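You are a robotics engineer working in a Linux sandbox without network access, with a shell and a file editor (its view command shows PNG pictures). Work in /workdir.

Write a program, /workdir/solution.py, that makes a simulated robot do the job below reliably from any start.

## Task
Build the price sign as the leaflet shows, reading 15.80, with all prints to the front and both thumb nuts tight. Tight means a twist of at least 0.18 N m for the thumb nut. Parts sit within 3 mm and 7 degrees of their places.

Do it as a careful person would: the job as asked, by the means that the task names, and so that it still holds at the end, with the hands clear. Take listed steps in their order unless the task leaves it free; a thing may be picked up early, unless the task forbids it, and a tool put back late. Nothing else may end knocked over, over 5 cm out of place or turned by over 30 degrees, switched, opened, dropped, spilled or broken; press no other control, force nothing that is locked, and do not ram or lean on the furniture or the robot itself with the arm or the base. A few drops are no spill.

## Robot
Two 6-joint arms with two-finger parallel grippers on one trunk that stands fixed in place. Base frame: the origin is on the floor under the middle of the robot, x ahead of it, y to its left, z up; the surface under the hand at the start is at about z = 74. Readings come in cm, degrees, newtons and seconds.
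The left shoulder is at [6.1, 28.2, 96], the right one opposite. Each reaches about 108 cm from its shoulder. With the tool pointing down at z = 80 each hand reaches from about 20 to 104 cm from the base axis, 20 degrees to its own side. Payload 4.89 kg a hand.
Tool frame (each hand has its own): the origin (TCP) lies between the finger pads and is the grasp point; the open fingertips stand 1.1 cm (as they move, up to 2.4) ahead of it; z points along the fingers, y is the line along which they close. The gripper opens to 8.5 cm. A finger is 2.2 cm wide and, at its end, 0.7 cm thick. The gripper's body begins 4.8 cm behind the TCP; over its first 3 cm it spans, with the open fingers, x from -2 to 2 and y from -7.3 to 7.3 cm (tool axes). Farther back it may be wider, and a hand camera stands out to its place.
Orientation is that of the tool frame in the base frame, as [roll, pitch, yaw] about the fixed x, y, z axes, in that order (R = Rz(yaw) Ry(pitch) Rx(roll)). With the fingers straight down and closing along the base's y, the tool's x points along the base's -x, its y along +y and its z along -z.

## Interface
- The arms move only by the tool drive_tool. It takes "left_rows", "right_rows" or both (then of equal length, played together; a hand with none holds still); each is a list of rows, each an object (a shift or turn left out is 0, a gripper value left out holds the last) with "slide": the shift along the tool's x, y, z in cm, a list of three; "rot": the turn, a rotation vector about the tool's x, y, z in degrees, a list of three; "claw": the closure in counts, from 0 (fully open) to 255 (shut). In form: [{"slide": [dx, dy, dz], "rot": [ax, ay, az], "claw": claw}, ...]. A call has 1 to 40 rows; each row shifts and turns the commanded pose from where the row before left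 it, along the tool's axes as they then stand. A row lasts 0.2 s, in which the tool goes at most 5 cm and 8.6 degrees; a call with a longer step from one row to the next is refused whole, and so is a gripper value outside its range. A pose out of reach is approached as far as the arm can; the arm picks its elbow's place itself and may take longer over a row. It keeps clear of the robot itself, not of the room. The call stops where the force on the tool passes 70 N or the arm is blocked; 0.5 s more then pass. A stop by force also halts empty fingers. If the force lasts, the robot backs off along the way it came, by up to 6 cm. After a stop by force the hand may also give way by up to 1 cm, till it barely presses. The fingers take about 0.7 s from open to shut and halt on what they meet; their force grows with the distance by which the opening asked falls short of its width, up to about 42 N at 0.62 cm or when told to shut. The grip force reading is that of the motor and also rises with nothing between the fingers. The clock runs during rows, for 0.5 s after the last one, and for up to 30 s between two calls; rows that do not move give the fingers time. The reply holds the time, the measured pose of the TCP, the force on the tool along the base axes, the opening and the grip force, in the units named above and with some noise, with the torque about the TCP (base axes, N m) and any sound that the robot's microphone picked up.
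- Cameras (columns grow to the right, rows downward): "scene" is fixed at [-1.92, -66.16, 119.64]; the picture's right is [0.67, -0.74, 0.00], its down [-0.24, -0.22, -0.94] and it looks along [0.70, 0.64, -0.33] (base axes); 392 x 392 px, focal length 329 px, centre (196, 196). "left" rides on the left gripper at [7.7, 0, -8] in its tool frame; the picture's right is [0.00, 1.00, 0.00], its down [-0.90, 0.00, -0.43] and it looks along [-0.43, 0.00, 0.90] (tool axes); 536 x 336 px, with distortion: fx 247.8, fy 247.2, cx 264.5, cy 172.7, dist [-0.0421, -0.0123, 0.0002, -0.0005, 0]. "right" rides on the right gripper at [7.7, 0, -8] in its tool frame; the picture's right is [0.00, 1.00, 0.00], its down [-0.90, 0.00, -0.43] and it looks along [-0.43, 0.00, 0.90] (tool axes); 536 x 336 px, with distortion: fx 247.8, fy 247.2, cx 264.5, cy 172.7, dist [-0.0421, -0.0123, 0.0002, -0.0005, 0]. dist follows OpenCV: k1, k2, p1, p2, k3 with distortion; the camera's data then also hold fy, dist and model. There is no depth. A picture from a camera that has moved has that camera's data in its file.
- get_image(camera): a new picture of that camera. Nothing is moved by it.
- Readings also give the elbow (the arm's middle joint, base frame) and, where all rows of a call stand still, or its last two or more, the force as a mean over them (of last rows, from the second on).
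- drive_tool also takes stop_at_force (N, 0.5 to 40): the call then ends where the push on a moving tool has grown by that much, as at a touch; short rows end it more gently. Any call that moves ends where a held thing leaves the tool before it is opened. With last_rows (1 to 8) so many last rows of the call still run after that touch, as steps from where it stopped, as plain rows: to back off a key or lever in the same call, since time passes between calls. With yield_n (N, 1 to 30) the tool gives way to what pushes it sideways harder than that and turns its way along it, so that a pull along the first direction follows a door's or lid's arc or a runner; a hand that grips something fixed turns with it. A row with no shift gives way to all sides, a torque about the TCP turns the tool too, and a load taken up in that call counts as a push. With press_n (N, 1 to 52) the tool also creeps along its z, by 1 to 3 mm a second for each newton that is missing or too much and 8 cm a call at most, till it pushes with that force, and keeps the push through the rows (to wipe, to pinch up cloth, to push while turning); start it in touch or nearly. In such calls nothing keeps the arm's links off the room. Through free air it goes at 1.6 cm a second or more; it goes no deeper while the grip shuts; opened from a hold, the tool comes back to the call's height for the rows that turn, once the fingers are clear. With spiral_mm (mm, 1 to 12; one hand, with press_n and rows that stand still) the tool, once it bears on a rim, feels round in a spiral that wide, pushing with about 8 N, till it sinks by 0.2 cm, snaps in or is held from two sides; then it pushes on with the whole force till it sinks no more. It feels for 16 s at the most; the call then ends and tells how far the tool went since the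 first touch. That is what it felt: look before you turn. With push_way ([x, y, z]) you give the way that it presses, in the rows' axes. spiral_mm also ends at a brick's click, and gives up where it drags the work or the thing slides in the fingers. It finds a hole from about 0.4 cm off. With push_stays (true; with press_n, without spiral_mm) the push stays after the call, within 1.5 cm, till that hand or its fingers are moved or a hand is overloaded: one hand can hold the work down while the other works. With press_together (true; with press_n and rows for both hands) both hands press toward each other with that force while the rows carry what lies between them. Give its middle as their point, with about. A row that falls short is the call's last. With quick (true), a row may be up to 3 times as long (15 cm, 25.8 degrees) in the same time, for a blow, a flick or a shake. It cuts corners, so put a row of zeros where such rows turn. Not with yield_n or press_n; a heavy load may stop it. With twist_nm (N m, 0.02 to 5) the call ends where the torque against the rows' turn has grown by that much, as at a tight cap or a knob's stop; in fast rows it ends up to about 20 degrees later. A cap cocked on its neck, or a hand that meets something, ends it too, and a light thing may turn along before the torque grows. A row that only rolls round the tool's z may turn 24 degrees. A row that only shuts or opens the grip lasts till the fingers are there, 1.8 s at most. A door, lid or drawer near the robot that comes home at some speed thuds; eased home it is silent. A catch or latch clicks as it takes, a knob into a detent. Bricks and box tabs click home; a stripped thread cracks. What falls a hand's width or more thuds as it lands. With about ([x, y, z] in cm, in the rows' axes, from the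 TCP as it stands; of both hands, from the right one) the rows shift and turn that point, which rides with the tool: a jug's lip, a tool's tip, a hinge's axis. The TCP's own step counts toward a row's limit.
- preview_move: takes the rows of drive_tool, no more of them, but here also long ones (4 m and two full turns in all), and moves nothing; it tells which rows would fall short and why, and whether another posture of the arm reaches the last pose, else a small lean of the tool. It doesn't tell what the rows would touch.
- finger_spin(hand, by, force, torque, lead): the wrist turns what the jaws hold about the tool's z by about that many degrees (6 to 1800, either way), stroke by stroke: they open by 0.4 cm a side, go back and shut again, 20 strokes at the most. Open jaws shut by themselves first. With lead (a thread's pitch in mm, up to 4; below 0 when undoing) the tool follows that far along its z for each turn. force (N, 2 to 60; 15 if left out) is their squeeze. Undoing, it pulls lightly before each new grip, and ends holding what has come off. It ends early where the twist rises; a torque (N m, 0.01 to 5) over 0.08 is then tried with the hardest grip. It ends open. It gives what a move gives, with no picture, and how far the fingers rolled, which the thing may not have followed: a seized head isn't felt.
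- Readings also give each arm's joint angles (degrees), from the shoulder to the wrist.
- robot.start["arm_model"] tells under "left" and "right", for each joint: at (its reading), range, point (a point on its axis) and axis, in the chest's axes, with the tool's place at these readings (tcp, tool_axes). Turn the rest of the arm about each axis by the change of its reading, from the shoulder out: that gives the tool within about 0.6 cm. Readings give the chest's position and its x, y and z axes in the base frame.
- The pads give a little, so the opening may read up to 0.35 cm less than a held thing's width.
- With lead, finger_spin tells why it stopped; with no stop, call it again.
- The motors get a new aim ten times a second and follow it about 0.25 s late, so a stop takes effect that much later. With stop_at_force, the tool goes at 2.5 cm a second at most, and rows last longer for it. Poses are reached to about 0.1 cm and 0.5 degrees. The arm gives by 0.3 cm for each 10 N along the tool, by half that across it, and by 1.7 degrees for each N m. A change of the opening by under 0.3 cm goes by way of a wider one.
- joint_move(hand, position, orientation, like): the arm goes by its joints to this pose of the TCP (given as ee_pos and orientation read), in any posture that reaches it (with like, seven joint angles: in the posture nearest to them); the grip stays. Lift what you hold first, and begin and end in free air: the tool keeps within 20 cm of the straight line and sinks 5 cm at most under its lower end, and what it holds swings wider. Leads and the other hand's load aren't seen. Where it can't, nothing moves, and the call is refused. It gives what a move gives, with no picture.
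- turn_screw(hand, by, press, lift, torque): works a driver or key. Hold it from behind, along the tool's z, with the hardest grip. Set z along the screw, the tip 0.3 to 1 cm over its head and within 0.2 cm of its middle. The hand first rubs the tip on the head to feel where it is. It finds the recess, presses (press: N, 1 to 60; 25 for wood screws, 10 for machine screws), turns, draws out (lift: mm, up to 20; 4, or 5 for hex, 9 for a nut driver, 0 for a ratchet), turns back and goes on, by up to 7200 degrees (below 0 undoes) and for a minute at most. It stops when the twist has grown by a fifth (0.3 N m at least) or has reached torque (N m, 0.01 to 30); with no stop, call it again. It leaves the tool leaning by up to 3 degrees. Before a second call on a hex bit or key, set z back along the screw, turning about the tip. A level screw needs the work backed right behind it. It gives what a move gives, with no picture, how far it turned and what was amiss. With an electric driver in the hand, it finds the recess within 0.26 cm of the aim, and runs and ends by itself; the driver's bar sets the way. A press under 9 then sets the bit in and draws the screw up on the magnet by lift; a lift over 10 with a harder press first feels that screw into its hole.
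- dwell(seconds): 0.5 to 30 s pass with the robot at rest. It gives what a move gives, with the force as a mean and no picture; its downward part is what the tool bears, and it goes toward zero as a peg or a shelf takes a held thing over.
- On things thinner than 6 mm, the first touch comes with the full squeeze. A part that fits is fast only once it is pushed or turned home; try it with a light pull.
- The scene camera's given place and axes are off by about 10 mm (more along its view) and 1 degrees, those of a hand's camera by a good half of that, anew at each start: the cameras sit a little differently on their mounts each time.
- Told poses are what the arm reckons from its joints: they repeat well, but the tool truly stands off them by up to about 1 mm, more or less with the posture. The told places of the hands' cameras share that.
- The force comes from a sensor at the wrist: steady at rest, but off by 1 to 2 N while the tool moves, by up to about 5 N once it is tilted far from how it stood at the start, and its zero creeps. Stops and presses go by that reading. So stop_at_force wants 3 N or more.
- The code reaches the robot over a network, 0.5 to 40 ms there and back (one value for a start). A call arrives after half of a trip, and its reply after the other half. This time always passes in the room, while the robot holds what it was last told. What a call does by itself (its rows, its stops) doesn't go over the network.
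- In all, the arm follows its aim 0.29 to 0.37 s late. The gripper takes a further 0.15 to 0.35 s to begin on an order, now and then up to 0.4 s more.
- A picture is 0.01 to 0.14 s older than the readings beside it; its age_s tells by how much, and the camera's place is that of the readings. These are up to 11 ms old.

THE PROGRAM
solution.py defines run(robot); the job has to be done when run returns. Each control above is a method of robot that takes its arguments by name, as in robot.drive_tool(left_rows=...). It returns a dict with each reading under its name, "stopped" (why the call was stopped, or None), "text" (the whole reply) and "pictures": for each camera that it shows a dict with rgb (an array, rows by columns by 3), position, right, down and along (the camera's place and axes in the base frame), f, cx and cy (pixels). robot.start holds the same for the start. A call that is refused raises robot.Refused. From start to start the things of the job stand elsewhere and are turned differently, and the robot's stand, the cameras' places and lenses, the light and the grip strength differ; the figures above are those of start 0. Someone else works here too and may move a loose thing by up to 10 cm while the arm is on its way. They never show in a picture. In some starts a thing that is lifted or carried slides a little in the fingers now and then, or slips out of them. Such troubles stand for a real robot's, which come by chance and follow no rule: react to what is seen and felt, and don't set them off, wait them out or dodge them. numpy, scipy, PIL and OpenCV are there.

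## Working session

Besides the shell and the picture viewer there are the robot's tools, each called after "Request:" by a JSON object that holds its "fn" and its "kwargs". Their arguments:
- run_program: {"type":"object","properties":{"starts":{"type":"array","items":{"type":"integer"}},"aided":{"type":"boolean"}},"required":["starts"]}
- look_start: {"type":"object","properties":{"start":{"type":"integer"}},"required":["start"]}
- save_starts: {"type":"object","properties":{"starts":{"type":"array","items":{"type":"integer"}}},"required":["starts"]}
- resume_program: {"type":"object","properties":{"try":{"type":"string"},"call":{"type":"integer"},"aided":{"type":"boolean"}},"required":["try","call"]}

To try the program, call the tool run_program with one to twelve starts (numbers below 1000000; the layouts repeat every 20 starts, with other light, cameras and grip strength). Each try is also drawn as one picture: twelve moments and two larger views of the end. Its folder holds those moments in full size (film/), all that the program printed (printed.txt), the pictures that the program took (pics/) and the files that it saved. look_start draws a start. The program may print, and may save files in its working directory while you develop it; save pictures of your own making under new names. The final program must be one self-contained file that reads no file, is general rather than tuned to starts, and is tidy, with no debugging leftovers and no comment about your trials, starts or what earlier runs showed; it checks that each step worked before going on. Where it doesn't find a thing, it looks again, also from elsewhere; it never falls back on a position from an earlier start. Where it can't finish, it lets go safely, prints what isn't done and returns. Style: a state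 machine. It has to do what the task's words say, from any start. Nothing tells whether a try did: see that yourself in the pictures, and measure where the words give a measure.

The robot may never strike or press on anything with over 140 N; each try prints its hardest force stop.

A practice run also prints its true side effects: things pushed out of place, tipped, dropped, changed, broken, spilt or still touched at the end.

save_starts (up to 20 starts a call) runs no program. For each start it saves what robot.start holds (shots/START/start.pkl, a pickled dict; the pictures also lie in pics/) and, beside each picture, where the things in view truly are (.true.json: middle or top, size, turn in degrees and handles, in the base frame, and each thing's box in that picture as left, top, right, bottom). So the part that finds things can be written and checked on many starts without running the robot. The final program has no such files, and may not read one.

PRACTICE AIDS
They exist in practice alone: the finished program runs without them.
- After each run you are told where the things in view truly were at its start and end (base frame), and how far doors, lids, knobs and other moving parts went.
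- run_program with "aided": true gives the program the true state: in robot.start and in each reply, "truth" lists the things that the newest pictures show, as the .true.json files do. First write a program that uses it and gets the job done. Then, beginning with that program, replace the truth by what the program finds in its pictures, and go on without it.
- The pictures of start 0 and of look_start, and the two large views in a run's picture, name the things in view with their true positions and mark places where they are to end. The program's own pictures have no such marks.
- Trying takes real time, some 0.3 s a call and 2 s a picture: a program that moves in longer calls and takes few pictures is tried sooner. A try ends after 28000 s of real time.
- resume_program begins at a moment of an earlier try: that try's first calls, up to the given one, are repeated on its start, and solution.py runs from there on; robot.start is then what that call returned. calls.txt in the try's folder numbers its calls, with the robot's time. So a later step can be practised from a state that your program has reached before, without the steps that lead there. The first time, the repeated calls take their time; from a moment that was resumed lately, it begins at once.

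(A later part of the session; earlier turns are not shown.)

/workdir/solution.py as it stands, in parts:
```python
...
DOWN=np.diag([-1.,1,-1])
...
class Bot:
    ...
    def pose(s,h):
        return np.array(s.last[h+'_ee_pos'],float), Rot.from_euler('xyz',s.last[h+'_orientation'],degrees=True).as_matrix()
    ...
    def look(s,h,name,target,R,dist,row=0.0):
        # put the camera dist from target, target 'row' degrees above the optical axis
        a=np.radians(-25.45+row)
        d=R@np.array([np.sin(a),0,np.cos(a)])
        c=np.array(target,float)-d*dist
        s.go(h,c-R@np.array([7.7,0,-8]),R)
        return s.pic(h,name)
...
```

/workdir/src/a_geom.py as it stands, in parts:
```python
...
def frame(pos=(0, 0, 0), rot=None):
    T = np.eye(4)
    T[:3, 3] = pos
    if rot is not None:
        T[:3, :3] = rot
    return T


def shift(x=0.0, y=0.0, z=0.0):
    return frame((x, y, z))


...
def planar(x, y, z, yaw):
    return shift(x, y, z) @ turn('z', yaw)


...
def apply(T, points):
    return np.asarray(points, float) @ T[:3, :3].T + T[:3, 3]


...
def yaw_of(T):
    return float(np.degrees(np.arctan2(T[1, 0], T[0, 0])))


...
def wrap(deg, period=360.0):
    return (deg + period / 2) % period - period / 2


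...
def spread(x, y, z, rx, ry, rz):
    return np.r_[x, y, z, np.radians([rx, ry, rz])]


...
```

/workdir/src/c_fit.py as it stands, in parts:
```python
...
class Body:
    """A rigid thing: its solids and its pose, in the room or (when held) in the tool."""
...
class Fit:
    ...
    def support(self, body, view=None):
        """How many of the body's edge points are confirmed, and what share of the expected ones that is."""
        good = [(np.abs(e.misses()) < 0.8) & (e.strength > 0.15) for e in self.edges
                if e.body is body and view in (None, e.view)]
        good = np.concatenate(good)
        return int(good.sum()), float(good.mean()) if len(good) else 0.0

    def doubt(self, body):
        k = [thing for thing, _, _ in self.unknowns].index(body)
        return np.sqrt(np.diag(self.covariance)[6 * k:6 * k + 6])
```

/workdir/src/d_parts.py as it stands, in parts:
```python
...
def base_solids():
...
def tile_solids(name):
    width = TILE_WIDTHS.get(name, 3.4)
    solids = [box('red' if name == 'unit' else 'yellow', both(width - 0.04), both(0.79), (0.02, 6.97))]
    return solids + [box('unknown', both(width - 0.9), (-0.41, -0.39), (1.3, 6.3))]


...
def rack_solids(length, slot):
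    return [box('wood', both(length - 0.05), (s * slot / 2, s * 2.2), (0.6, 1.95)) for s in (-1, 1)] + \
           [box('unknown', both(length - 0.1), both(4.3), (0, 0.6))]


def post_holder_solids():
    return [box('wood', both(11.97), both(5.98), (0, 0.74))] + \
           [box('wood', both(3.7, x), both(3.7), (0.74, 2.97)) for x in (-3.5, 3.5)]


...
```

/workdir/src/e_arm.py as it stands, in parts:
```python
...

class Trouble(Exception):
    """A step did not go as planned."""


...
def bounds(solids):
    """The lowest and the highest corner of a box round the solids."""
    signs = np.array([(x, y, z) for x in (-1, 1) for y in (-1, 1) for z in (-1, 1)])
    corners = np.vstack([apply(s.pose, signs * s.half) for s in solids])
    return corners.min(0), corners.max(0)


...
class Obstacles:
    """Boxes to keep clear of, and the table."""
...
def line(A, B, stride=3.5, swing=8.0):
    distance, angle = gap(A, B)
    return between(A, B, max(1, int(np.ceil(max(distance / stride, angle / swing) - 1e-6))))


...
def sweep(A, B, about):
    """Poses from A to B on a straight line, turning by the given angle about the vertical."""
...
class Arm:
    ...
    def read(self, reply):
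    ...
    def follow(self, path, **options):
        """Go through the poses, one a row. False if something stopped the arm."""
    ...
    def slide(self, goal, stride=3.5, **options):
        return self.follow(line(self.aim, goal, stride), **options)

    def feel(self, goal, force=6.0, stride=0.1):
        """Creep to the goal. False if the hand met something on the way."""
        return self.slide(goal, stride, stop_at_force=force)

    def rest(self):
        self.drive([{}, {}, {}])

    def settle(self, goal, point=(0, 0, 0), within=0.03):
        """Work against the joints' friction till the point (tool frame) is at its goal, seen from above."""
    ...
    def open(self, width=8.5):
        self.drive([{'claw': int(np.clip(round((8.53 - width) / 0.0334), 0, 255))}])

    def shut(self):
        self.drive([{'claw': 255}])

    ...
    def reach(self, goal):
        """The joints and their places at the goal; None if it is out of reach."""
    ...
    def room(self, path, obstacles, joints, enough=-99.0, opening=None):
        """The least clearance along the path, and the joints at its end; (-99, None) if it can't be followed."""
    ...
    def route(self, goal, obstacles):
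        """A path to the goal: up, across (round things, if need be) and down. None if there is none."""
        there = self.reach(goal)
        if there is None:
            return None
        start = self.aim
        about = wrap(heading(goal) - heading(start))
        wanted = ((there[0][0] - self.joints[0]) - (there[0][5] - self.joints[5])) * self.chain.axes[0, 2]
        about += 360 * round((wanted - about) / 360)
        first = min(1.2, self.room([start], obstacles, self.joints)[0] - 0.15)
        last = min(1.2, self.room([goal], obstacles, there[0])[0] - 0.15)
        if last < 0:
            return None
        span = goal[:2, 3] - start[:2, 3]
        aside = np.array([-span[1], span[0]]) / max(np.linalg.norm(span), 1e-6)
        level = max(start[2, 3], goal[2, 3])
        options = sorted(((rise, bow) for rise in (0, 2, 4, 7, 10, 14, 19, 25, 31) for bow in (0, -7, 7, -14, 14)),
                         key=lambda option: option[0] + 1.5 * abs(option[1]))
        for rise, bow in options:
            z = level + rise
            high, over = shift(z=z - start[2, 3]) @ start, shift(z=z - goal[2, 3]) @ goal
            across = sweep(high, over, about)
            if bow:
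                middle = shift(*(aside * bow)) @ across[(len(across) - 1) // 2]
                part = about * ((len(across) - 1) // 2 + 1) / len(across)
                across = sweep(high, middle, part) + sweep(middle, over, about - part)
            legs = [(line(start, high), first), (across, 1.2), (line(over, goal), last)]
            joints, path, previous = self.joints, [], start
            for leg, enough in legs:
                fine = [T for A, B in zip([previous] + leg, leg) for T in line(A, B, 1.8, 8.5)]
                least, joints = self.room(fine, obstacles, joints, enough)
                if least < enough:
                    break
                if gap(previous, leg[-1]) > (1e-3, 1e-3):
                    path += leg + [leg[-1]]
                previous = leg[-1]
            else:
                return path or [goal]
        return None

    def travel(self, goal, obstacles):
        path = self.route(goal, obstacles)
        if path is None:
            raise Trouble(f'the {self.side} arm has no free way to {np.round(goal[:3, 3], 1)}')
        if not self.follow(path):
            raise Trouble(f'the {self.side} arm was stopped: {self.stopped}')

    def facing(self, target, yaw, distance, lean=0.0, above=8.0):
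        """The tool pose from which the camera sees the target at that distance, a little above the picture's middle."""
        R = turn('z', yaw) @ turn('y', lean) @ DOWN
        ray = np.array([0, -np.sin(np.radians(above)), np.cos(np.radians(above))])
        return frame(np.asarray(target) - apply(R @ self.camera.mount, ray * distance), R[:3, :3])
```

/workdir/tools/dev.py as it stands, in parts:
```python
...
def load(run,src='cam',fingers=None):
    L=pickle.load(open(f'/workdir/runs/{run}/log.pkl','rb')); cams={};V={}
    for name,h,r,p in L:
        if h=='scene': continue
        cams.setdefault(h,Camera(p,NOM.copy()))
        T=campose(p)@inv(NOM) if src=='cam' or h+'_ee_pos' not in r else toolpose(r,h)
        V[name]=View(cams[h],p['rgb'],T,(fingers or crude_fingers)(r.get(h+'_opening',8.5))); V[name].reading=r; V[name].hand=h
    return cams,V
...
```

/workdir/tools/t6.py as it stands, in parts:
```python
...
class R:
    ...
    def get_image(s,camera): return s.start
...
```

View /workdir/v/m.png

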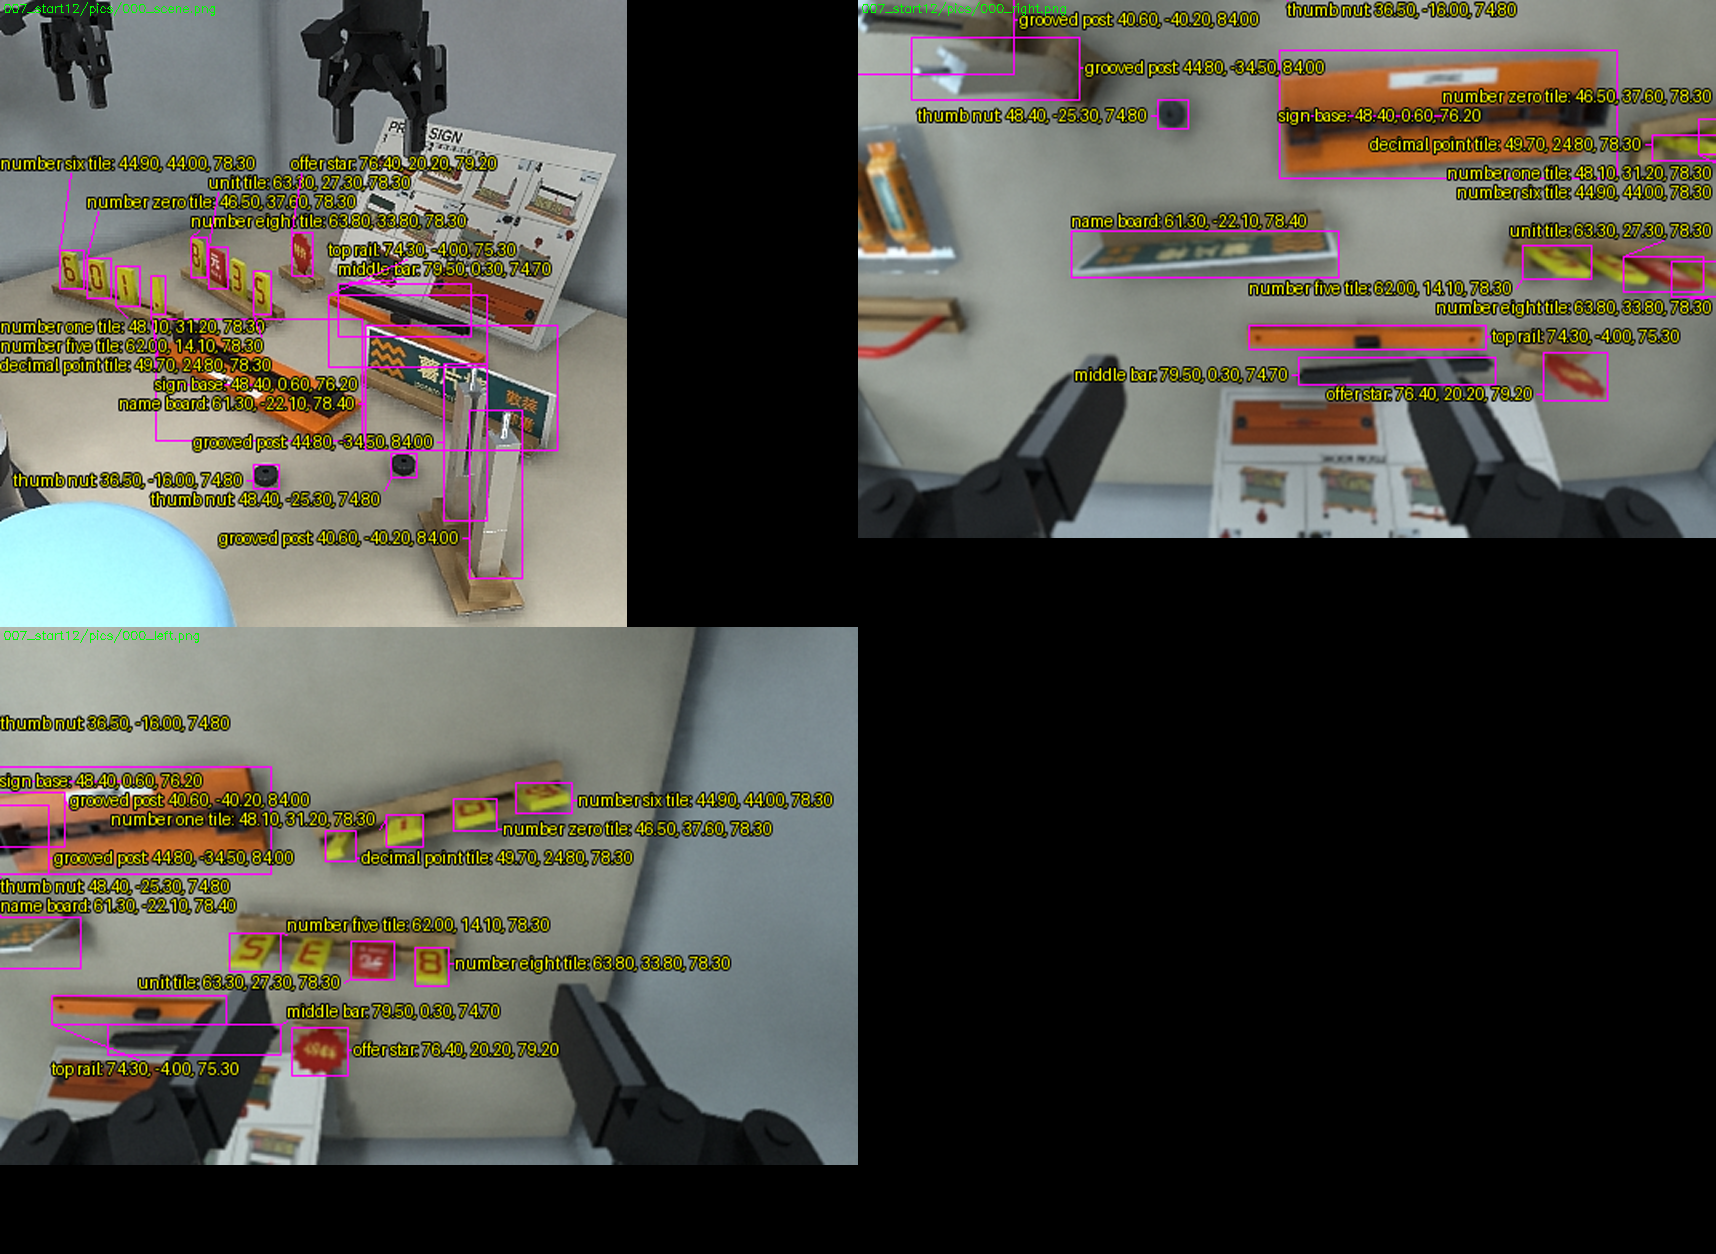

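```bash
cd /workdir; ls runs/005_start12/pics | head -8; cat runs/005_start12/pics/$(ls runs/005_start12/pics | sed -n 7p) | head -c 900; echo; du -sh runs/*; df -h /workdir | tail -1; python - <<'E'
import pickle
s=pickle.load(open('shots/12/start.pkl','rb'))
print(s.keys()); print(s['pictures']['left'].keys())
E
```

```text
000_left.json
000_left.png
000_right.json
000_right.png
000_scene.json
000_scene.png
003_right.json
003_right.png
{"position": [42.67, -37.51, 106.06], "right": [0.6018, 0.7986, 0.0047], "down": [0.7853, -0.5929, 0.1786], "along": [0.1454, -0.1038, -0.984], "f": 247.8, "cx": 264.5, "cy": 172.7, "fy": 247.2, "dist": [-0.0421, -0.0123, 0.0002, -0.0005, 0], "model": "radial", "age_s": 0.029}
11M	runs/002_start0
27M	runs/003_start0
43M	runs/004_start12
40M	runs/005_start12
3.5M	runs/006_start12
744K	runs/007_start12
/dev/vda        252G  1.6G   80G   2% /
dict_keys(['stopped', 'text', 'clock', 'left_ee_pos', 'left_orientation', 'left_ft_force', 'left_torque', 'left_opening', 'left_gripper_force', 'left_joint angles', 'left_elbow', 'right_ee_pos', 'right_orientation', 'right_ft_force', 'right_torque', 'right_opening', 'right_gripper_force', 'right_joint angles', 'right_elbow', 'chest position', 'chest axes', 'pictures', 'arm_model'])
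dict_keys(['position', 'right', 'down', 'along', 'f', 'cx', 'cy', 'fy', 'dist', 'model', 'age_s', 'rgb'])
```

```bash
cd /workdir; cat > src/z_dev.py <<'E'


# ======================= development harness (never part of the final program)
import pickle, time, traceback, os


class Tap:
    def __init__(self, robot, calls=0):
        self._r, self.calls, self.log, self.start = robot, calls, [], robot.start
        self.Refused, self.truth, self.clock, self.label = robot.Refused, {}, 0.0, ''
        self.note(robot.start)

    def note(self, reply):
        for t in reply.get('truth') or []:
            if isinstance(t, dict):
                self.truth.setdefault(t['name'], [])
        seen = {}
        tr = reply.get('truth')
        if isinstance(tr, dict):
            tr = tr.get('things', [])
        for t in tr or []:
            seen.setdefault(t['name'], []).append(t)
        self.seen = seen or getattr(self, 'seen', {})
        self.clock = reply.get('clock', self.clock)

    def __getattr__(self, name):
        def call(**k):
            self.calls += 1
            t = time.time()
            r = getattr(self._r, name)(**k)
            self.note(r)
            self.log.append((self.calls, name, self.label, k, {a: b for a, b in r.items() if a != 'pictures'}, time.time() - t))
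            return r
        return call


def dump(job, tap, name):
    class P(pickle.Pickler):
        def persistent_id(self, o):
            if o is tap: return 'robot'
            if isinstance(o, type) and globals().get(o.__name__) is o and o.__module__ == Tap.__module__: return o.__name__
            if isinstance(o, np.ndarray) and o.ndim == 3 and o.shape[0] == 336: return 'image'
    with open(name, 'wb') as f: P(f).dump(job)


def undump(name, tap):
    class U(pickle.Unpickler):
        def persistent_load(self, p):
            return tap if p == 'robot' else np.zeros((336, 536, 3), np.float32) if p == 'image' else globals()[p]
    with open(name, 'rb') as f: return U(f).load()


def note(*words):
    print('   ', *[np.round(w, 2) if isinstance(w, (float, np.ndarray, tuple)) else w for w in words], flush=True)


def brief(T):
    return np.round(np.r_[T[:3, 3], Rotation.from_matrix(T[:3, :3]).as_euler('xyz', degrees=True)], 2)


def run(robot):
    np.set_printoptions(precision=2, suppress=True, linewidth=200)
    t0 = time.time()
    if RESUME:
        tap = Tap(robot, int(RESUME.split('_')[-1][:-4]))
        job = undump('/workdir/runs/' + RESUME, tap)
    else:
        tap = Tap(robot)
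        job = Job(tap)
    os.makedirs('st', exist_ok=True) if False else None
    try:
        while job.state != 'end':
            tap.label = f'{job.state} {getattr(job.part, "name", "")}'
            dump(job, tap, f'state_{job.state}_{tap.calls}.pkl') if job.state in DUMP else None
            print(f'[{tap.calls}] {tap.clock:.0f}s {tap.label}', flush=True)
            if STOP and STOP(job): break
            job.advance()
    except Exception:
        traceback.print_exc(file=__import__('sys').stdout)
    pickle.dump(tap.log, open('log.pkl', 'wb'))
    dump(job, tap, f'state_last_{tap.calls}.pkl')
    print('calls', tap.calls, 'pictures', sum(l[1] == 'get_image' for l in tap.log), 'real', round(time.time() - t0), 'own', round(time.time() - t0 - sum(l[-1] for l in tap.log)), 'clock', tap.clock)
E
cat > build.sh <<'E'
#!/bin/bash
# build.sh [resume-state] [stop-expression] [extra file]
cd /workdir
{ cat src/[a-w]_*.py; cat src/z_dev.py; [ -n "$3" ] && cat $3
echo "RESUME = '$1'"; echo "STOP = lambda job: ${2:-False}"; echo "DUMP = ('choose', 'align', 'insert', 'recover', 'find', 'tighten')"; } > solution.py
python -m pyflakes solution.py 2>/dev/null | head; python -c "import ast;ast.parse(open('solution.py').read())"
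E
chmod +x build.sh
cat > src/m_job.py <<'E'


# ---------------------------------------------------------------- the job

class Kind:
    """How a kind of part is handled: height of the grasp point over its foot, width between the
    fingers, how far to lift it out, and how far over its seat it first meets the sign."""

    def __init__(self, grip, width, lift, entry):
        self.grip, self.width, self.lift, self.entry = grip, width, lift, entry


KINDS = {'tile': Kind(7.0, 0.8, 3.0, 1.2), 'post': Kind(14.5, 2.0, 4.0, 2.8), 'bar': Kind(2.6, 1.8, 3.0, 9.0),
         'board': Kind(7.2, 0.4, 3.0, 7.6), 'rail': Kind(2.55, 2.4, 3.0, 2.4), 'nut': Kind(2.7, 2.56, 3.0, 1.2),
         'star': Kind(8.0, 0.4, 3.0, 1.4)}
SHAPES = {'post': post_solids, 'bar': bar_solids, 'board': board_solids, 'rail': rail_solids, 'nut': nut_solids,
          'star': star_solids}
ORDER = ['1', '5', '.', '8', '0', 'unit', 'post a', 'post b', 'bar', 'board', 'rail', 'nut a', 'nut b', 'star']


class Part(Body):
    def __init__(self, name, pose):
        self.name = name
        self.kind = name.split()[0] if name.split()[0] in SHAPES else 'tile'
        super().__init__(tile_solids(name) if self.kind == 'tile' else SHAPES[self.kind](), pose)
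        self.placed = False


TRUE_NAMES = {'number one tile': '1', 'number five tile': '5', 'decimal point tile': '.', 'number eight tile': '8',
              'number zero tile': '0', 'unit tile': 'unit', 'number six tile': '6', 'number three tile': '3',
              'grooved post': 'post', 'middle bar': 'bar', 'name board': 'board', 'top rail': 'rail',
              'thumb nut': 'nut', 'offer star': 'star', 'sign base': 'base'}


def true_pose(t):
    return planar(t['centre'][0], t['centre'][1], t['foot_top_z'][0], t['yaw'])


class Job:
    def __init__(self, robot):
        self.robot = robot
        self.arms = {side: Arm(robot, side) for side in ('left', 'right')}
        self.state, self.part, self.arm = 'survey', None, None
        self.parts, self.fixtures, self.base = {}, {}, None
        self.seat = None

    def advance(self):
        self.state = getattr(self, self.state)()

    # ------------------------------------------------------------ helpers

    def bodies(self, *skip):
        every = [self.base] + list(self.parts.values()) + list(self.fixtures.values())
        return [b for b in every if b not in skip and not b.held]

    def near(self, body, *skip):
        at = (self.arm.pose @ body.pose if body.held else body.pose)[:2, 3]
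        return [b for b in self.bodies(body, *skip) if np.linalg.norm(b.pose[:2, 3] - at) < 30]

    def obstacles(self, *skip):
        return Obstacles(self.bodies(*skip), TABLE_HEIGHT)

    def use(self, side):
        for arm in self.arms.values():
            if arm.side != side:
                home = planar(35, 48 if arm.side == 'left' else -48, 112, 0) @ DOWN
                if gap(arm.pose, home)[0] > 3:
                    arm.travel(home, self.obstacles())
        self.arm = self.arms[side]

    def peek(self, poses):
        """A picture from the first of the poses that the arm can get to."""
        obstacles = self.obstacles()
        for T in poses:
            path = self.arm.route(T, obstacles)
            if path is not None:
                if not self.arm.follow(path):
                    raise Trouble(f'the arm was stopped: {self.arm.stopped}')
                return self.arm.look()
        return None

    def truth(self, part):
        for name, things in self.robot.seen.items():
            if TRUE_NAMES.get(name) == getattr(part, 'name', 'base').split()[0]:
                at = (self.arm.pose @ part.pose if part.held else part.pose)
                t = min(things, key=lambda t: np.linalg.norm(np.array(t['centre'][:2]) - at[:2, 3]))
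                return t['centre'], t['yaw'], t['tilt'], t['foot_top_z']

    # ------------------------------------------------------------ states

    def survey(self):
        found = {}
        for side in ('left', 'right', 'scene'):
            self.robot.get_image(camera=side)
            for name, things in self.robot.seen.items():
                if len(things) >= len(found.get(name, [])):
                    found[name] = things
        for name, things in found.items():
            name = TRUE_NAMES[name]
            if name == 'base':
                self.base = Body(base_solids(), true_pose(things[0]))
            elif name in ('post', 'nut'):
                for tag, t in zip('ab', sorted(things, key=lambda t: -t['centre'][1])):
                    self.parts[f'{name} {tag}'] = Part(f'{name} {tag}', true_pose(t))
            else:
                self.parts[name] = Part(name, true_pose(things[0]))
        P = self.parts
        self.fixtures = {'near rack': Body(rack_solids(26, 0.92), P['1'].pose @ shift(-3.3, 0, -0.8)),
                         'far rack': Body(rack_solids(26, 0.92), P['unit'].pose @ shift(3.3, 0, -0.8)),
                         'board rack': Body(rack_solids(24, 0.5), P['board'].pose @ shift(0, 0, -0.8)),
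                         'star rack': Body(rack_solids(9, 0.5), P['star'].pose @ shift(0, 0, -0.8)),
                         'post rack': Body(post_holder_solids(), P['post a'].pose @ shift(3.5, 0, -0.8))}
        return 'calibrate'

    def calibrate(self):
        views = []
        for side in ('right', 'left'):
            self.use(side)
            middle = apply(self.base.pose, (0, 0, 2))
            for yaw, lean in ((-80, 15), (0, -12), (0, 25), (80, 15)):
                views.append(self.peek(self.arm.facing(middle, yaw, d, lean) for d in (24, 28, 32)))
        views = [v for v in views if v is not None]
        others = self.near(self.base)
        Fit(views, {self.base: spread(2, 2, 0.05, 0.05, 0.05, 5)}, others, mount=spread(1, 1, 1, 2, 2, 2),
            reaches=(16, 10, 6, 3), spacing=7)
        fit = Fit(views, {self.base: spread(1, 1, 0.1, 0.05, 0.05, 2)}, others, mount=spread(1, 1, 1, 2, 2, 2),
                  slip=spread(0.03, 0.03, 0.03, 0.06, 0.06, 0.06), reaches=(3, 2))
        note('base', brief(self.base.pose), [fit.support(self.base, v) for v in views], self.truth(self.base))
        for arm in self.arms.values():
            note(arm.side, brief(arm.camera.mount))
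        return 'choose'

    def choose(self):
        waiting = [self.parts[name] for name in ORDER if not self.parts[name].placed]
        if not waiting:
            return 'end'
        self.part = part = waiting[0]
        self.use('left' if part.kind in ('tile', 'star') else 'right')
        return 'find'

    def find(self):
        part, arm = self.part, self.arm
        height = bounds(part.solids)[1][2]
        middle = apply(part.pose, (0, 0, 0.6 * height))
        yaw = yaw_of(part.pose) + 90
        if part.kind in ('post', 'bar', 'rail', 'nut'):
            yaw = wrap(yaw, 180)
        view = self.peek(arm.facing(middle, yaw, d, lean) for d in (20, 24, 28) for lean in (0, -10))
        fit = Fit([view], {part: spread(1, 1, 0.05, 0.3, 0.3, 5)}, self.near(part), reaches=(8, 4, 2))
        note('found', brief(part.pose), fit.support(part), self.truth(part))
        self.views = [view]
        return 'pick'

    def seats(self):
        """The poses in which the part may sit in the sign."""
        part, B, P = self.part, self.base.pose, self.parts
        if part.kind == 'tile':
            return [B @ shift(POCKETS[part.name], 0, PLATE)]
        if part.kind == 'post':
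            side = -1 if part.name == 'post a' else 1
            return [B @ planar(side * POST_X, 0, PLATE, 90 + 90 * side)]
        z = {'bar': 8.6, 'board': 10.0, 'rail': 17.6, 'nut': 18.8, 'star': 18.8}[part.kind]
        x = {'nut a': -POST_X, 'nut b': POST_X}.get(part.name, 0)
        return [B @ planar(x, 0, z, yaw) for yaw in ((0,) if part.kind in ('board', 'star') else (0, 180))]

    def pick(self):
        part, arm, kind = self.part, self.arm, KINDS[self.part.kind]
        opening = kind.width + 2.4
        options = []
        for flip in (180, 0):
            hold = planar(0, 0, kind.grip, flip) @ DOWN
            for k, seat in enumerate(self.seats()):
                rooms = []
                for T in (part.pose @ hold, seat @ hold):
                    there = arm.reach(T)
                    rooms.append(-99 if there is None else arm.room([T], self.obstacles(part), there[0], opening=opening)[0])
                    rooms.append(0 if there is None else there[0][5])
                note('option', flip, k, np.array(rooms))
                options.append((min(rooms[0], rooms[2], 1.0) - 0.002 * (abs(rooms[1]) + abs(rooms[3])) + 0.3 * (flip == 180), hold, k))
        _, hold, self.seat = max(options, key=lambda o: o[0])
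        arm.open(opening)
        rise = bounds(part.solids)[1][2] - kind.grip + 4.0
        arm.travel(shift(z=rise) @ part.pose @ hold, self.obstacles())
        view = arm.look()
        fit = Fit(self.views + [view], {part: spread(1, 1, 0.05, 0.3, 0.3, 5)}, self.near(part), reaches=(4, 2),
                  slip=spread(0.03, 0.03, 0.03, 0.06, 0.06, 0.06))
        part.pose = inv(view.tool @ view.slip @ inv(view.tool)) @ part.pose
        note('above', brief(part.pose), fit.support(part, view), self.truth(part))
        grasp = planar(*part.pose[:3, 3], yaw_of(part.pose)) @ hold
        arm.slide(shift(z=0.6) @ grasp, 1.0, stop_at_force=8)
        arm.settle(grasp, within=0.05)
        arm.shut()
        arm.rest()
        note('gripped', arm.opening, arm.squeeze, arm.force, arm.torque, brief(inv(grasp) @ arm.pose))
        local = inv(arm.pose) @ part.pose
        ideal = inv(hold)
        part.pose, part.held, arm.load = shift(local[0, 3], 0, local[2, 3]) @ frame(rot=ideal[:3, :3]), True, part
        arm.slide(shift(z=kind.lift) @ arm.aim, 0.5, stop_at_force=12)
        note('lifted', arm.opening, arm.squeeze, arm.force, arm.stopped)
        return 'align'

    def in_hand(self):
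        return spread(0.15, 0.02, 0.1, 0.15, 1.0, 0.15)

    def goal(self, height):
        return shift(z=height) @ self.seats()[self.seat] @ inv(self.part.pose)

    def align(self):
        part, arm, kind = self.part, self.arm, KINDS[self.part.kind]
        above = kind.entry + (2.4 if part.kind in ('bar', 'board') else 0) + 2.0
        arm.travel(self.goal(above), self.obstacles())
        for height in (kind.entry + 0.6, None):
            view = arm.look()
            fit = Fit([view], {part: self.in_hand(), self.base: spread(0.5, 0.5, 0.1, 0.05, 0.05, 1)},
                      self.near(part, self.base), reaches=(5, 3, 2))
            note('held', brief(part.pose), fit.support(part), fit.doubt(part)[:3], 'base', brief(self.base.pose), fit.support(self.base), fit.doubt(self.base)[:3])
            note('   in room', brief(arm.pose @ part.pose), self.truth(part), self.truth(self.base))
            if height is not None:
                arm.slide(self.goal(height), 1.0)
            arm.settle(self.goal(kind.entry + 0.6), part.pose[:3, 3])
        return 'insert'

    def insert(self):
        part, arm, kind = self.part, self.arm, KINDS[self.part.kind]
        arm.rest()
        note('start', arm.force, brief(inv(self.seats()[self.seat]) @ arm.pose @ part.pose))
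        arm.feel(shift(z=-kind.entry - 0.6 - 0.4) @ arm.aim, 6.0)
        note('stopped', arm.stopped, arm.force, arm.torque, brief(inv(self.seats()[self.seat]) @ arm.pose @ part.pose))
        arm.rest()
        note('rest', arm.force, arm.torque, brief(inv(self.seats()[self.seat]) @ arm.pose @ part.pose), arm.text[-150:] if 'click' in arm.text else '')
        return 'release'

    def release(self):
        part, arm, kind = self.part, self.arm, KINDS[self.part.kind]
        arm.open(kind.width + 1.6)
        part.pose, part.held, arm.load = self.seats()[self.seat], False, None
        arm.slide(shift(z=bounds(part.solids)[1][2] - kind.grip + 5.0) @ arm.aim, 1.5)
        view = arm.look()
        fit = Fit([view], {part: spread(0.2, 0.2, 0.2, 2, 2, 3)}, self.near(part), reaches=(4, 2))
        note('placed', brief(inv(self.seats()[self.seat]) @ part.pose), fit.support(part), self.truth(part))
        part.placed = True
        return 'choose'
E
./build.sh "" "job.state=='find' and job.part.name=='bar'"
```

```text
(no output)
```

Request:
{"fn": "run_program", "kwargs": {"starts": [0], "aided": true}}

```text
start 0: the program ran to its end; ended at 16 s after 12 calls; force stops 0; side effects: none; picture: runs/008_start0/film.png
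truly, at the start (base frame, cm): sign base middle [70.8, -1.8, 76.2], turned -88.0 degrees; number one tile middle [55.7, 26.4, 78.3], turned -75.0 degrees; number five tile middle [73.9, 18.9, 78.3], turned -91.0 degrees; decimal point tile middle [57.5, 20.0, 78.3], turned -75.0 degrees; number eight tile middle [74.4, 38.6, 78.3], turned -91.0 degrees; number zero tile middle [54.0, 32.8, 78.3], turned -75.0 degrees; unit tile middle [74.3, 32.0, 78.3], turned -91.0 degrees; grooved post middle [65.4, -35.3, 84.0], turned -103.0 degrees; grooved post middle [63.9, -42.2, 84.0], turned 77.0 degrees; middle bar middle [54.1, -4.4, 74.7], turned 111.0 degrees; name board middle [84.3, -31.1, 78.4], turned -87.0 degrees; top rail middle [80.1, 5.6, 75.3], turned -88.0 degrees; offer star middle [86.4, 24.2, 79.2], turned -97.0 degrees; thumb nut middle [54.8, -20.9, 74.8], turned -142.0 degrees; thumb nut middle [76.8, -21.3, 74.8], turned -175.0 degrees; number six tile middle [52.2, 39.1, 78.3], turned -75.0 degrees
truly, at the end (base frame, cm): sign base middle [70.8, -1.8, 76.2], turned -88.0 degrees; number one tile middle [55.7, 26.4, 78.3], turned -75.0 degrees; number five tile middle [73.9, 18.9, 78.3], turned -91.0 degrees; decimal point tile middle [57.5, 20.0, 78.3], turned -75.0 degrees; number eight tile middle [74.4, 38.6, 78.3], turned -91.0 degrees; number zero tile middle [54.0, 32.8, 78.3], turned -75.0 degrees; unit tile middle [74.3, 32.0, 78.3], turned -91.0 degrees; grooved post middle [65.4, -35.3, 84.0], turned -103.0 degrees; grooved post middle [63.9, -42.2, 84.0], turned 77.0 degrees; middle bar middle [54.1, -4.4, 74.7], turned 111.0 degrees; name board middle [84.3, -31.1, 78.4], turned -87.0 degrees; top rail middle [80.1, 5.6, 75.3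], turned -88.0 degrees; offer star middle [86.4, 24.2, 79.2], turned -97.0 degrees; thumb nut middle [54.8, -20.9, 74.8], turned -142.0 degrees; thumb nut middle [76.8, -21.3, 74.8], turned -175.0 degrees; number three tile middle [74.1, 25.5, 78.3], turned -91.0 degrees
[2] 0s survey 
[5] 0s calibrate 
Traceback (most recent call last):
  File "solution.py", line 1094, in run
    job.advance()
    ~~~~~~~~~~~^^
  File "solution.py", line 823, in advance
    self.state = getattr(self, self.state)()
                 ~~~~~~~~~~~~~~~~~~~~~~~~~^^
  File "solution.py", line 893, in calibrate
    self.use(side)
    ~~~~~~~~^^^^^^
  File "solution.py", line 843, in use
    arm.travel(home, self.obstacles())
    ~~~~~~~~~~^^^^^^^^^^^^^^^^^^^^^^^^
  File "solution.py", line 767, in travel
    raise Trouble(f'the {self.side} arm has no free way to {np.round(goal[:3, 3], 1)}')
<run_path>.Trouble: the right arm has no free way to [ 35. -48. 112.]
calls 12 pictures 8 real 11 own 0 clock 16.4
```

```bash
cd /workdir; cat > tools/t7.py <<'E'
exec(open('/workdir/tools/dev.py').read())
class R:
    start=pickle.load(open('shots/0/start.pkl','rb'))
    def get_image(s,camera): return s.start
a=Arm(R(),'right'); print(a.chain.range, a.chain.points, a.chain.axes)
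for z in (76,90,100,110,120):
    print(z,''.join('#' if a.reach(planar(6+r,-42,z,0)@DOWN) is not None else '.' for r in range(10,100,2)))
print('  ',''.join(str(r//10) for r in range(10,100,2)))
for p in [(35,-48,112),(42,-48,112),(40,-55,112)]:
    f=a.reach(planar(*p,0)@DOWN); print(p, None if f is None else f[0])
E
python tools/t7.py; python - <<'E'
import pickle
for l in pickle.load(open('/workdir/runs/008_start0/log.pkl','rb')):
    print(l[0],l[1],len(l[3].get('right_rows',[])),l[4].get('right_ee_pos'),l[4].get('right_orientation'),l[4].get('right_joint angles'),round(l[5],1))
E
```

```text
[[-167.  167.]
 [ -92.  109.]
 [  14.  161.]
 [ -63.  270.]
 [-167.  167.]
 [-172.  172.]] [[  6.   -42.    95.99]
 [  1.93 -28.81  95.99]
 [ 12.36 -39.3  137.93]
 [ 48.75 -28.06 128.65]
 [ 45.   -15.93 128.65]
 [ 54.53 -12.98 118.63]] [[ 0.     0.     1.   ]
 [-0.295  0.955  0.   ]
 [-0.295  0.955  0.   ]
 [ 0.295 -0.955  0.   ]
 [-0.955 -0.295  0.002]
 [-0.002 -0.    -1.   ]]
76 .........#################################...
90 ..#######################################....
100 ..#####################################......
110 ..###################################........
120 ..################################...........
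   111112222233333444445555566666777778888899999
(35, -48, 112) [-38.58  -32.075 115.914  83.846  89.994 -38.583]
(42, -48, 112) [-31.062 -21.077 110.275  89.211  89.997 -31.063]
(40, -55, 112) [-42.588 -21.228 110.368  89.152  89.998 -42.588]
1 get_image 0 None None None 0.6
2 get_image 0 None None None 0.4
3 get_image 0 None None None 0.4
4 get_image 0 None None None 0.4
5 get_image 0 None None None 0.3
6 drive_tool 0 [54.51, -12.97, 104.44] [-180.0, -0.1, -179.9] [17.2, 9.3, 0.0, 94.4, 103.6, 90.0, 17.1] 1.2
7 drive_tool 19 [71.56, -5.91, 90.19] [179.9, -15.2, 100.0] [13.6, 37.9, 0.0, 76.5, 115.4, 74.9, 93.8] 1.5
8 get_image 0 None None None 0.9
9 drive_tool 17 [68.06, -1.78, 90.52] [-179.9, 12.0, -179.9] [24.1, 34.7, 0.0, 83.7, 129.4, 94.9, 23.6] 1.8
10 get_image 0 None None None 0.5
11 drive_tool 17 [71.41, 2.26, 90.16] [-179.9, -14.8, -100.2] [27.9, 52.7, 0.0, 47.0, 90.5, 101.6, -50.9] 1.7
12 get_image 0 None None None 0.6
```

```bash
cd /workdir; python - <<'E'
s=open('src/e_arm.py').read()
a=s.index("        level = max(start[2, 3], goal[2, 3])"); b=s.index("            legs = [(line(start, high)")
s=s[:a]+'''        lowest = min(start[2, 3], goal[2, 3])
        options = [(rise, cap, bow) for rise in (0, 3, 6, 9, 12, 16, 20, 25, 31) for cap in (99, 9, 3)
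                   for bow in (0, -7, 7, -14, 14) if cap == 99 or cap < rise]
        for rise, cap, bow in sorted(options, key=lambda o: o[0] + 1.5 * abs(o[2]) + 6 * (o[1] < 99)):
            high, over = (shift(z=np.clip(lowest + rise - T[2, 3], 0, cap)) @ T for T in (start, goal))
            across = sweep(high, over, about)
            if bow or cap < 99:
                half = (len(across) + 1) // 2
                middle = shift(*(aside * bow), max(0, lowest + rise - across[half - 1][2, 3])) @ across[half - 1]
                part = about * half / len(across)
                across = sweep(high, middle, part) + sweep(middle, over, about - part)
'''+s[b:]
s=s.replace("            legs = [(line(start, high), first), (across, 1.2), (line(over, goal), last)]",
"            legs = [(line(start, high), first), (across, ROOM), (line(over, goal), last)]")
s=s.replace("first = min(1.2,","first = min(ROOM,").replace("last = min(1.2,","last = min(ROOM,")
s=s.replace("class Trouble(Exception):","ROOM = 1.5\n\n\nclass Trouble(Exception):")
s=s.replace("""                if gap(previous, leg[-1]) > (1e-3, 1e-3):
                    path += leg + [leg[-1]]""","""                if max(gap(previous, leg[-1])) > 1e-3:
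                    path += leg + [leg[-1]]""")
open('src/e_arm.py','w').write(s)
E
./build.sh "" "job.state=='find' and job.part.name=='bar'"
```

```text
(no output)
```

Request:
{"fn": "run_program", "kwargs": {"starts": [0], "aided": true}}

```text
start 0: the program ran to its end; ended at 31 s after 19 calls; force stops 0; side effects: none; picture: runs/009_start0/film.png
truly, at the start (base frame, cm): sign base middle [70.8, -1.8, 76.2], turned -88.0 degrees; number one tile middle [55.7, 26.4, 78.3], turned -75.0 degrees; number five tile middle [73.9, 18.9, 78.3], turned -91.0 degrees; decimal point tile middle [57.5, 20.0, 78.3], turned -75.0 degrees; number eight tile middle [74.4, 38.6, 78.3], turned -91.0 degrees; number zero tile middle [54.0, 32.8, 78.3], turned -75.0 degrees; unit tile middle [74.3, 32.0, 78.3], turned -91.0 degrees; grooved post middle [65.4, -35.3, 84.0], turned -103.0 degrees; grooved post middle [63.9, -42.2, 84.0], turned 77.0 degrees; middle bar middle [54.1, -4.4, 74.7], turned 111.0 degrees; name board middle [84.3, -31.1, 78.4], turned -87.0 degrees; top rail middle [80.1, 5.6, 75.3], turned -88.0 degrees; offer star middle [86.4, 24.2, 79.2], turned -97.0 degrees; thumb nut middle [54.8, -20.9, 74.8], turned -142.0 degrees; thumb nut middle [76.8, -21.3, 74.8], turned -175.0 degrees; number six tile middle [52.2, 39.1, 78.3], turned -75.0 degrees
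truly, at the end (base frame, cm): sign base middle [70.8, -1.8, 76.2], turned -88.0 degrees; number one tile middle [55.7, 26.4, 78.3], turned -75.0 degrees; number five tile middle [73.9, 18.9, 78.3], turned -91.0 degrees; decimal point tile middle [57.5, 20.0, 78.3], turned -75.0 degrees; number eight tile middle [74.4, 38.6, 78.3], turned -91.0 degrees; number zero tile middle [54.0, 32.8, 78.3], turned -75.0 degrees; unit tile middle [74.3, 32.0, 78.3], turned -91.0 degrees; grooved post middle [65.4, -35.3, 84.0], turned -103.0 degrees; grooved post middle [63.9, -42.2, 84.0], turned 77.0 degrees; middle bar middle [54.1, -4.4, 74.7], turned 111.0 degrees; name board middle [84.3, -31.1, 78.4], turned -87.0 degrees; top rail middle [80.1, 5.6, 75.3], turned -88.0 degrees; offer star middle [86.4, 24.2, 79.2], turned -97.0 degrees; thumb nut middle [54.8, -20.9, 74.8], turned -142.0 degrees; thumb nut middle [76.8, -21.3, 74.8], turned -175.0 degrees; number three tile middle [74.1, 25.5, 78.3], turned -91.0 degrees
[2] 0s survey 
[5] 0s calibrate 
Traceback (most recent call last):
  File "solution.py", line 1097, in run
    job.advance()
    ~~~~~~~~~~~^^
  File "solution.py", line 826, in advance
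    self.state = getattr(self, self.state)()
                 ~~~~~~~~~~~~~~~~~~~~~~~~~^^
  File "solution.py", line 906, in calibrate
    note('base', brief(self.base.pose), [fit.support(self.base, v) for v in views], self.truth(self.base))
    ~~~~^^^^^^^^^^^^^^^^^^^^^^^^^^^^^^^^^^^^^^^^^^^^^^^^^^^^^^^^^^^^^^^^^^^^^^^^^^^^^^^^^^^^^^^^^^^^^^^^^^
  File "solution.py", line 1074, in note
    print('   ', *[np.round(w, 2) if isinstance(w, (float, np.ndarray, tuple)) else w for w in words], flush=True)
                   ~~~~~~~~^^^^^^
ValueError: setting an array element with a sequence. The requested array has an inhomogeneous shape after 1 dimensions. The detected shape was (4,) + inhomogeneous part.
calls 19 pictures 11 real 20 own 0 clock 30.6
```

```bash
cd /workdir; sed -i "s/isinstance(w, (float, np.ndarray, tuple)) else w/isinstance(w, (float, np.ndarray)) else (w[0], round(w[1], 2)) if isinstance(w, tuple) and len(w) == 2 else w/" src/z_dev.py; sed -i "s/\[fit.support(self.base, v) for v in views\]/*[fit.support(self.base, v) for v in views]/" src/m_job.py; ./build.sh "" "job.state=='find' and job.part.name=='bar'"
```

```text
(no output)
```

Request:
{"fn": "run_program", "kwargs": {"starts": [0], "aided": true}}

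```text
start 0: the program ran to its end; ended at 361 s after 253 calls; force stops 0; side effects: none; picture: runs/010_start0/film.png
truly, at the start (base frame, cm): sign base middle [70.8, -1.8, 76.2], turned -88.0 degrees; number one tile middle [55.7, 26.4, 78.3], turned -75.0 degrees; number five tile middle [73.9, 18.9, 78.3], turned -91.0 degrees; decimal point tile middle [57.5, 20.0, 78.3], turned -75.0 degrees; number eight tile middle [74.4, 38.6, 78.3], turned -91.0 degrees; number zero tile middle [54.0, 32.8, 78.3], turned -75.0 degrees; unit tile middle [74.3, 32.0, 78.3], turned -91.0 degrees; grooved post middle [65.4, -35.3, 84.0], turned -103.0 degrees; grooved post middle [63.9, -42.2, 84.0], turned 77.0 degrees; middle bar middle [54.1, -4.4, 74.7], turned 111.0 degrees; name board middle [84.3, -31.1, 78.4], turned -87.0 degrees; top rail middle [80.1, 5.6, 75.3], turned -88.0 degrees; offer star middle [86.4, 24.2, 79.2], turned -97.0 degrees; thumb nut middle [54.8, -20.9, 74.8], turned -142.0 degrees; thumb nut middle [76.8, -21.3, 74.8], turned -175.0 degrees; number six tile middle [52.2, 39.1, 78.3], turned -75.0 degrees
truly, at the end (base frame, cm): sign base middle [70.8, -1.8, 76.2], turned -88.0 degrees; number one tile middle [70.4, 8.1, 79.1], turned -88.0 degrees; number five tile middle [70.5, 4.0, 79.1], turned -88.0 degrees; decimal point tile middle [70.6, 0.9, 79.1], turned -88.0 degrees; number eight tile middle [70.7, -2.3, 79.1], turned -88.0 degrees; number zero tile middle [70.9, -6.4, 79.1], turned -88.0 degrees; unit tile middle [71.1, -10.9, 79.1], turned -88.0 degrees; grooved post middle [70.3, 11.5, 84.8], turned -88.0 degrees; grooved post middle [71.3, -15.0, 84.8], turned 92.0 degrees; middle bar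 middle [54.1, -4.4, 74.7], turned 111.0 degrees; name board middle [84.3, -31.1, 78.4], turned -87.0 degrees; top rail middle [80.1, 5.6, 75.3], turned -88.0 degrees; offer star middle [86.4, 24.2, 79.2], turned -97.0 degrees; thumb nut middle [54.8, -20.9, 74.8], turned -142.0 degrees; thumb nut middle [76.8, -21.3, 74.8], turned -175.0 degrees; name board holder middle [84.3, -31.1, 75.0], turned -87.0 degrees
[ 70.2   11.53  78.95  -0.4    0.06 -87.78] ([70.3, 11.6, 88.2], -87.0, 0, [79.0, 97.4]) ([70.8, -1.8, 76.2], -88.0, 0, [74.0, 78.4])
[215] 298s insert post a
    start [ 0.   0.2 -0.7] [-0.02  0.01  3.35 -0.19  0.05 -0.15]
    stopped stopped in row 38 (right hand): the force on the tool changed by as much as was asked; the commanded pose now lies on the row's line, as far along as the tool got [0.3 0.  0.7] [-0.03  0.01  0.02] [-0.02  0.07  0.07  0.21  0.25 -0.15]
    rest [-0.4  0.5  0.5] [-0.11 -0.05  0.02] [-0.02  0.07  0.07  0.21  0.25 -0.15] 
[218] 309s release post a
    placed [-0.06  0.03 -0.01  0.07  0.14  0.59] (38, 0.79) ([70.3, 11.5, 84.8], -88.0, 0, [75.6, 94.0])
[221] 312s choose post a
[221] 312s find post b
    found [ 63.8  -42.12  74.79  -0.17   0.17  77.37] (74, 0.81) ([63.9, -42.2, 84.0], 77.0, 0, [74.8, 93.2])
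[223] 316s pick post b
    option 180 0 [10.16 89.22  5.74 99.09]
    option 0 0 [ 10.16 -90.78   5.74 -80.91]
    above [ 63.86 -42.21  74.79  -0.14   0.23  77.1 ] (46, 0.51) ([63.9, -42.2, 84.0], 77.0, 0, [74.8, 93.2])
    gripped 2.0 41.6 [ 0.2 -0.2  0.5] [0.03 0.04 0.01] [ 0.05 -0.04  0.01 -0.2   0.1   0.  ]
    lifted 2.0 42.2 [ 0.1  0.2 -1.2] None
[233] 333s align post b
    held [  -0.13   -0.     14.53 -179.9    -0.27   -0.01] (74, 0.91) [0.07 0.01 0.05] base [ 70.65  -1.83  74.    -0.21   0.01 -87.75] (139, 0.98) [0.02 0.02 0.04]
       in room [ 71.33 -15.05  80.39   0.3    0.57  92.61] ([71.4, -14.9, 89.6], 93.0, 0, [80.4, 98.8]) ([70.8, -1.8, 76.2], -88.0, 0, [74.0, 78.4])
    held [  -0.08   -0.01   14.52 -179.84   -0.17   -0.03] (80, 0.98) [0.06 0.01 0.04] base [ 70.66  -1.81  74.    -0.21   0.01 -87.68] (143, 0.99) [0.02 0.01 0.04]
       in room [ 71.17 -15.09  79.04   0.36  -0.23  92.13] ([71.2, -15.0, 88.3], 92.0, 0, [79.1, 97.5]) ([70.8, -1.8, 76.2], -88.0, 0, [74.0, 78.4])
[247] 346s insert post b
    start [-0.1  0.  -0.4] [-0.01 -0.03  3.39  0.14 -0.22 -0.19]
    stopped stopped in row 38 (right hand): the force on the tool changed by as much as was asked; the commanded pose now lies on the row's line, as far along as the tool got [0.5 0.4 0.1] [-0.12  0.06  0.02] [-0.02 -0.07 -0.05  0.04 -0.22 -0.19]
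    rest [ 0.1  0.  -0.1] [-0.08  0.01  0.02] [-0.02 -0.07 -0.04  0.04 -0.22 -0.09] 
[250] 358s release post b
    placed [-0.16 -0.02 -0.12 -0.07  0.62 -0.36] (56, 0.97) ([71.3, -15.0, 84.8], 92.0, 0, [75.6, 94.0])
[253] 361s choose post b
[253] 361s find bar
calls 253 pictures 51 real 257 own 2 clock 360.8
```

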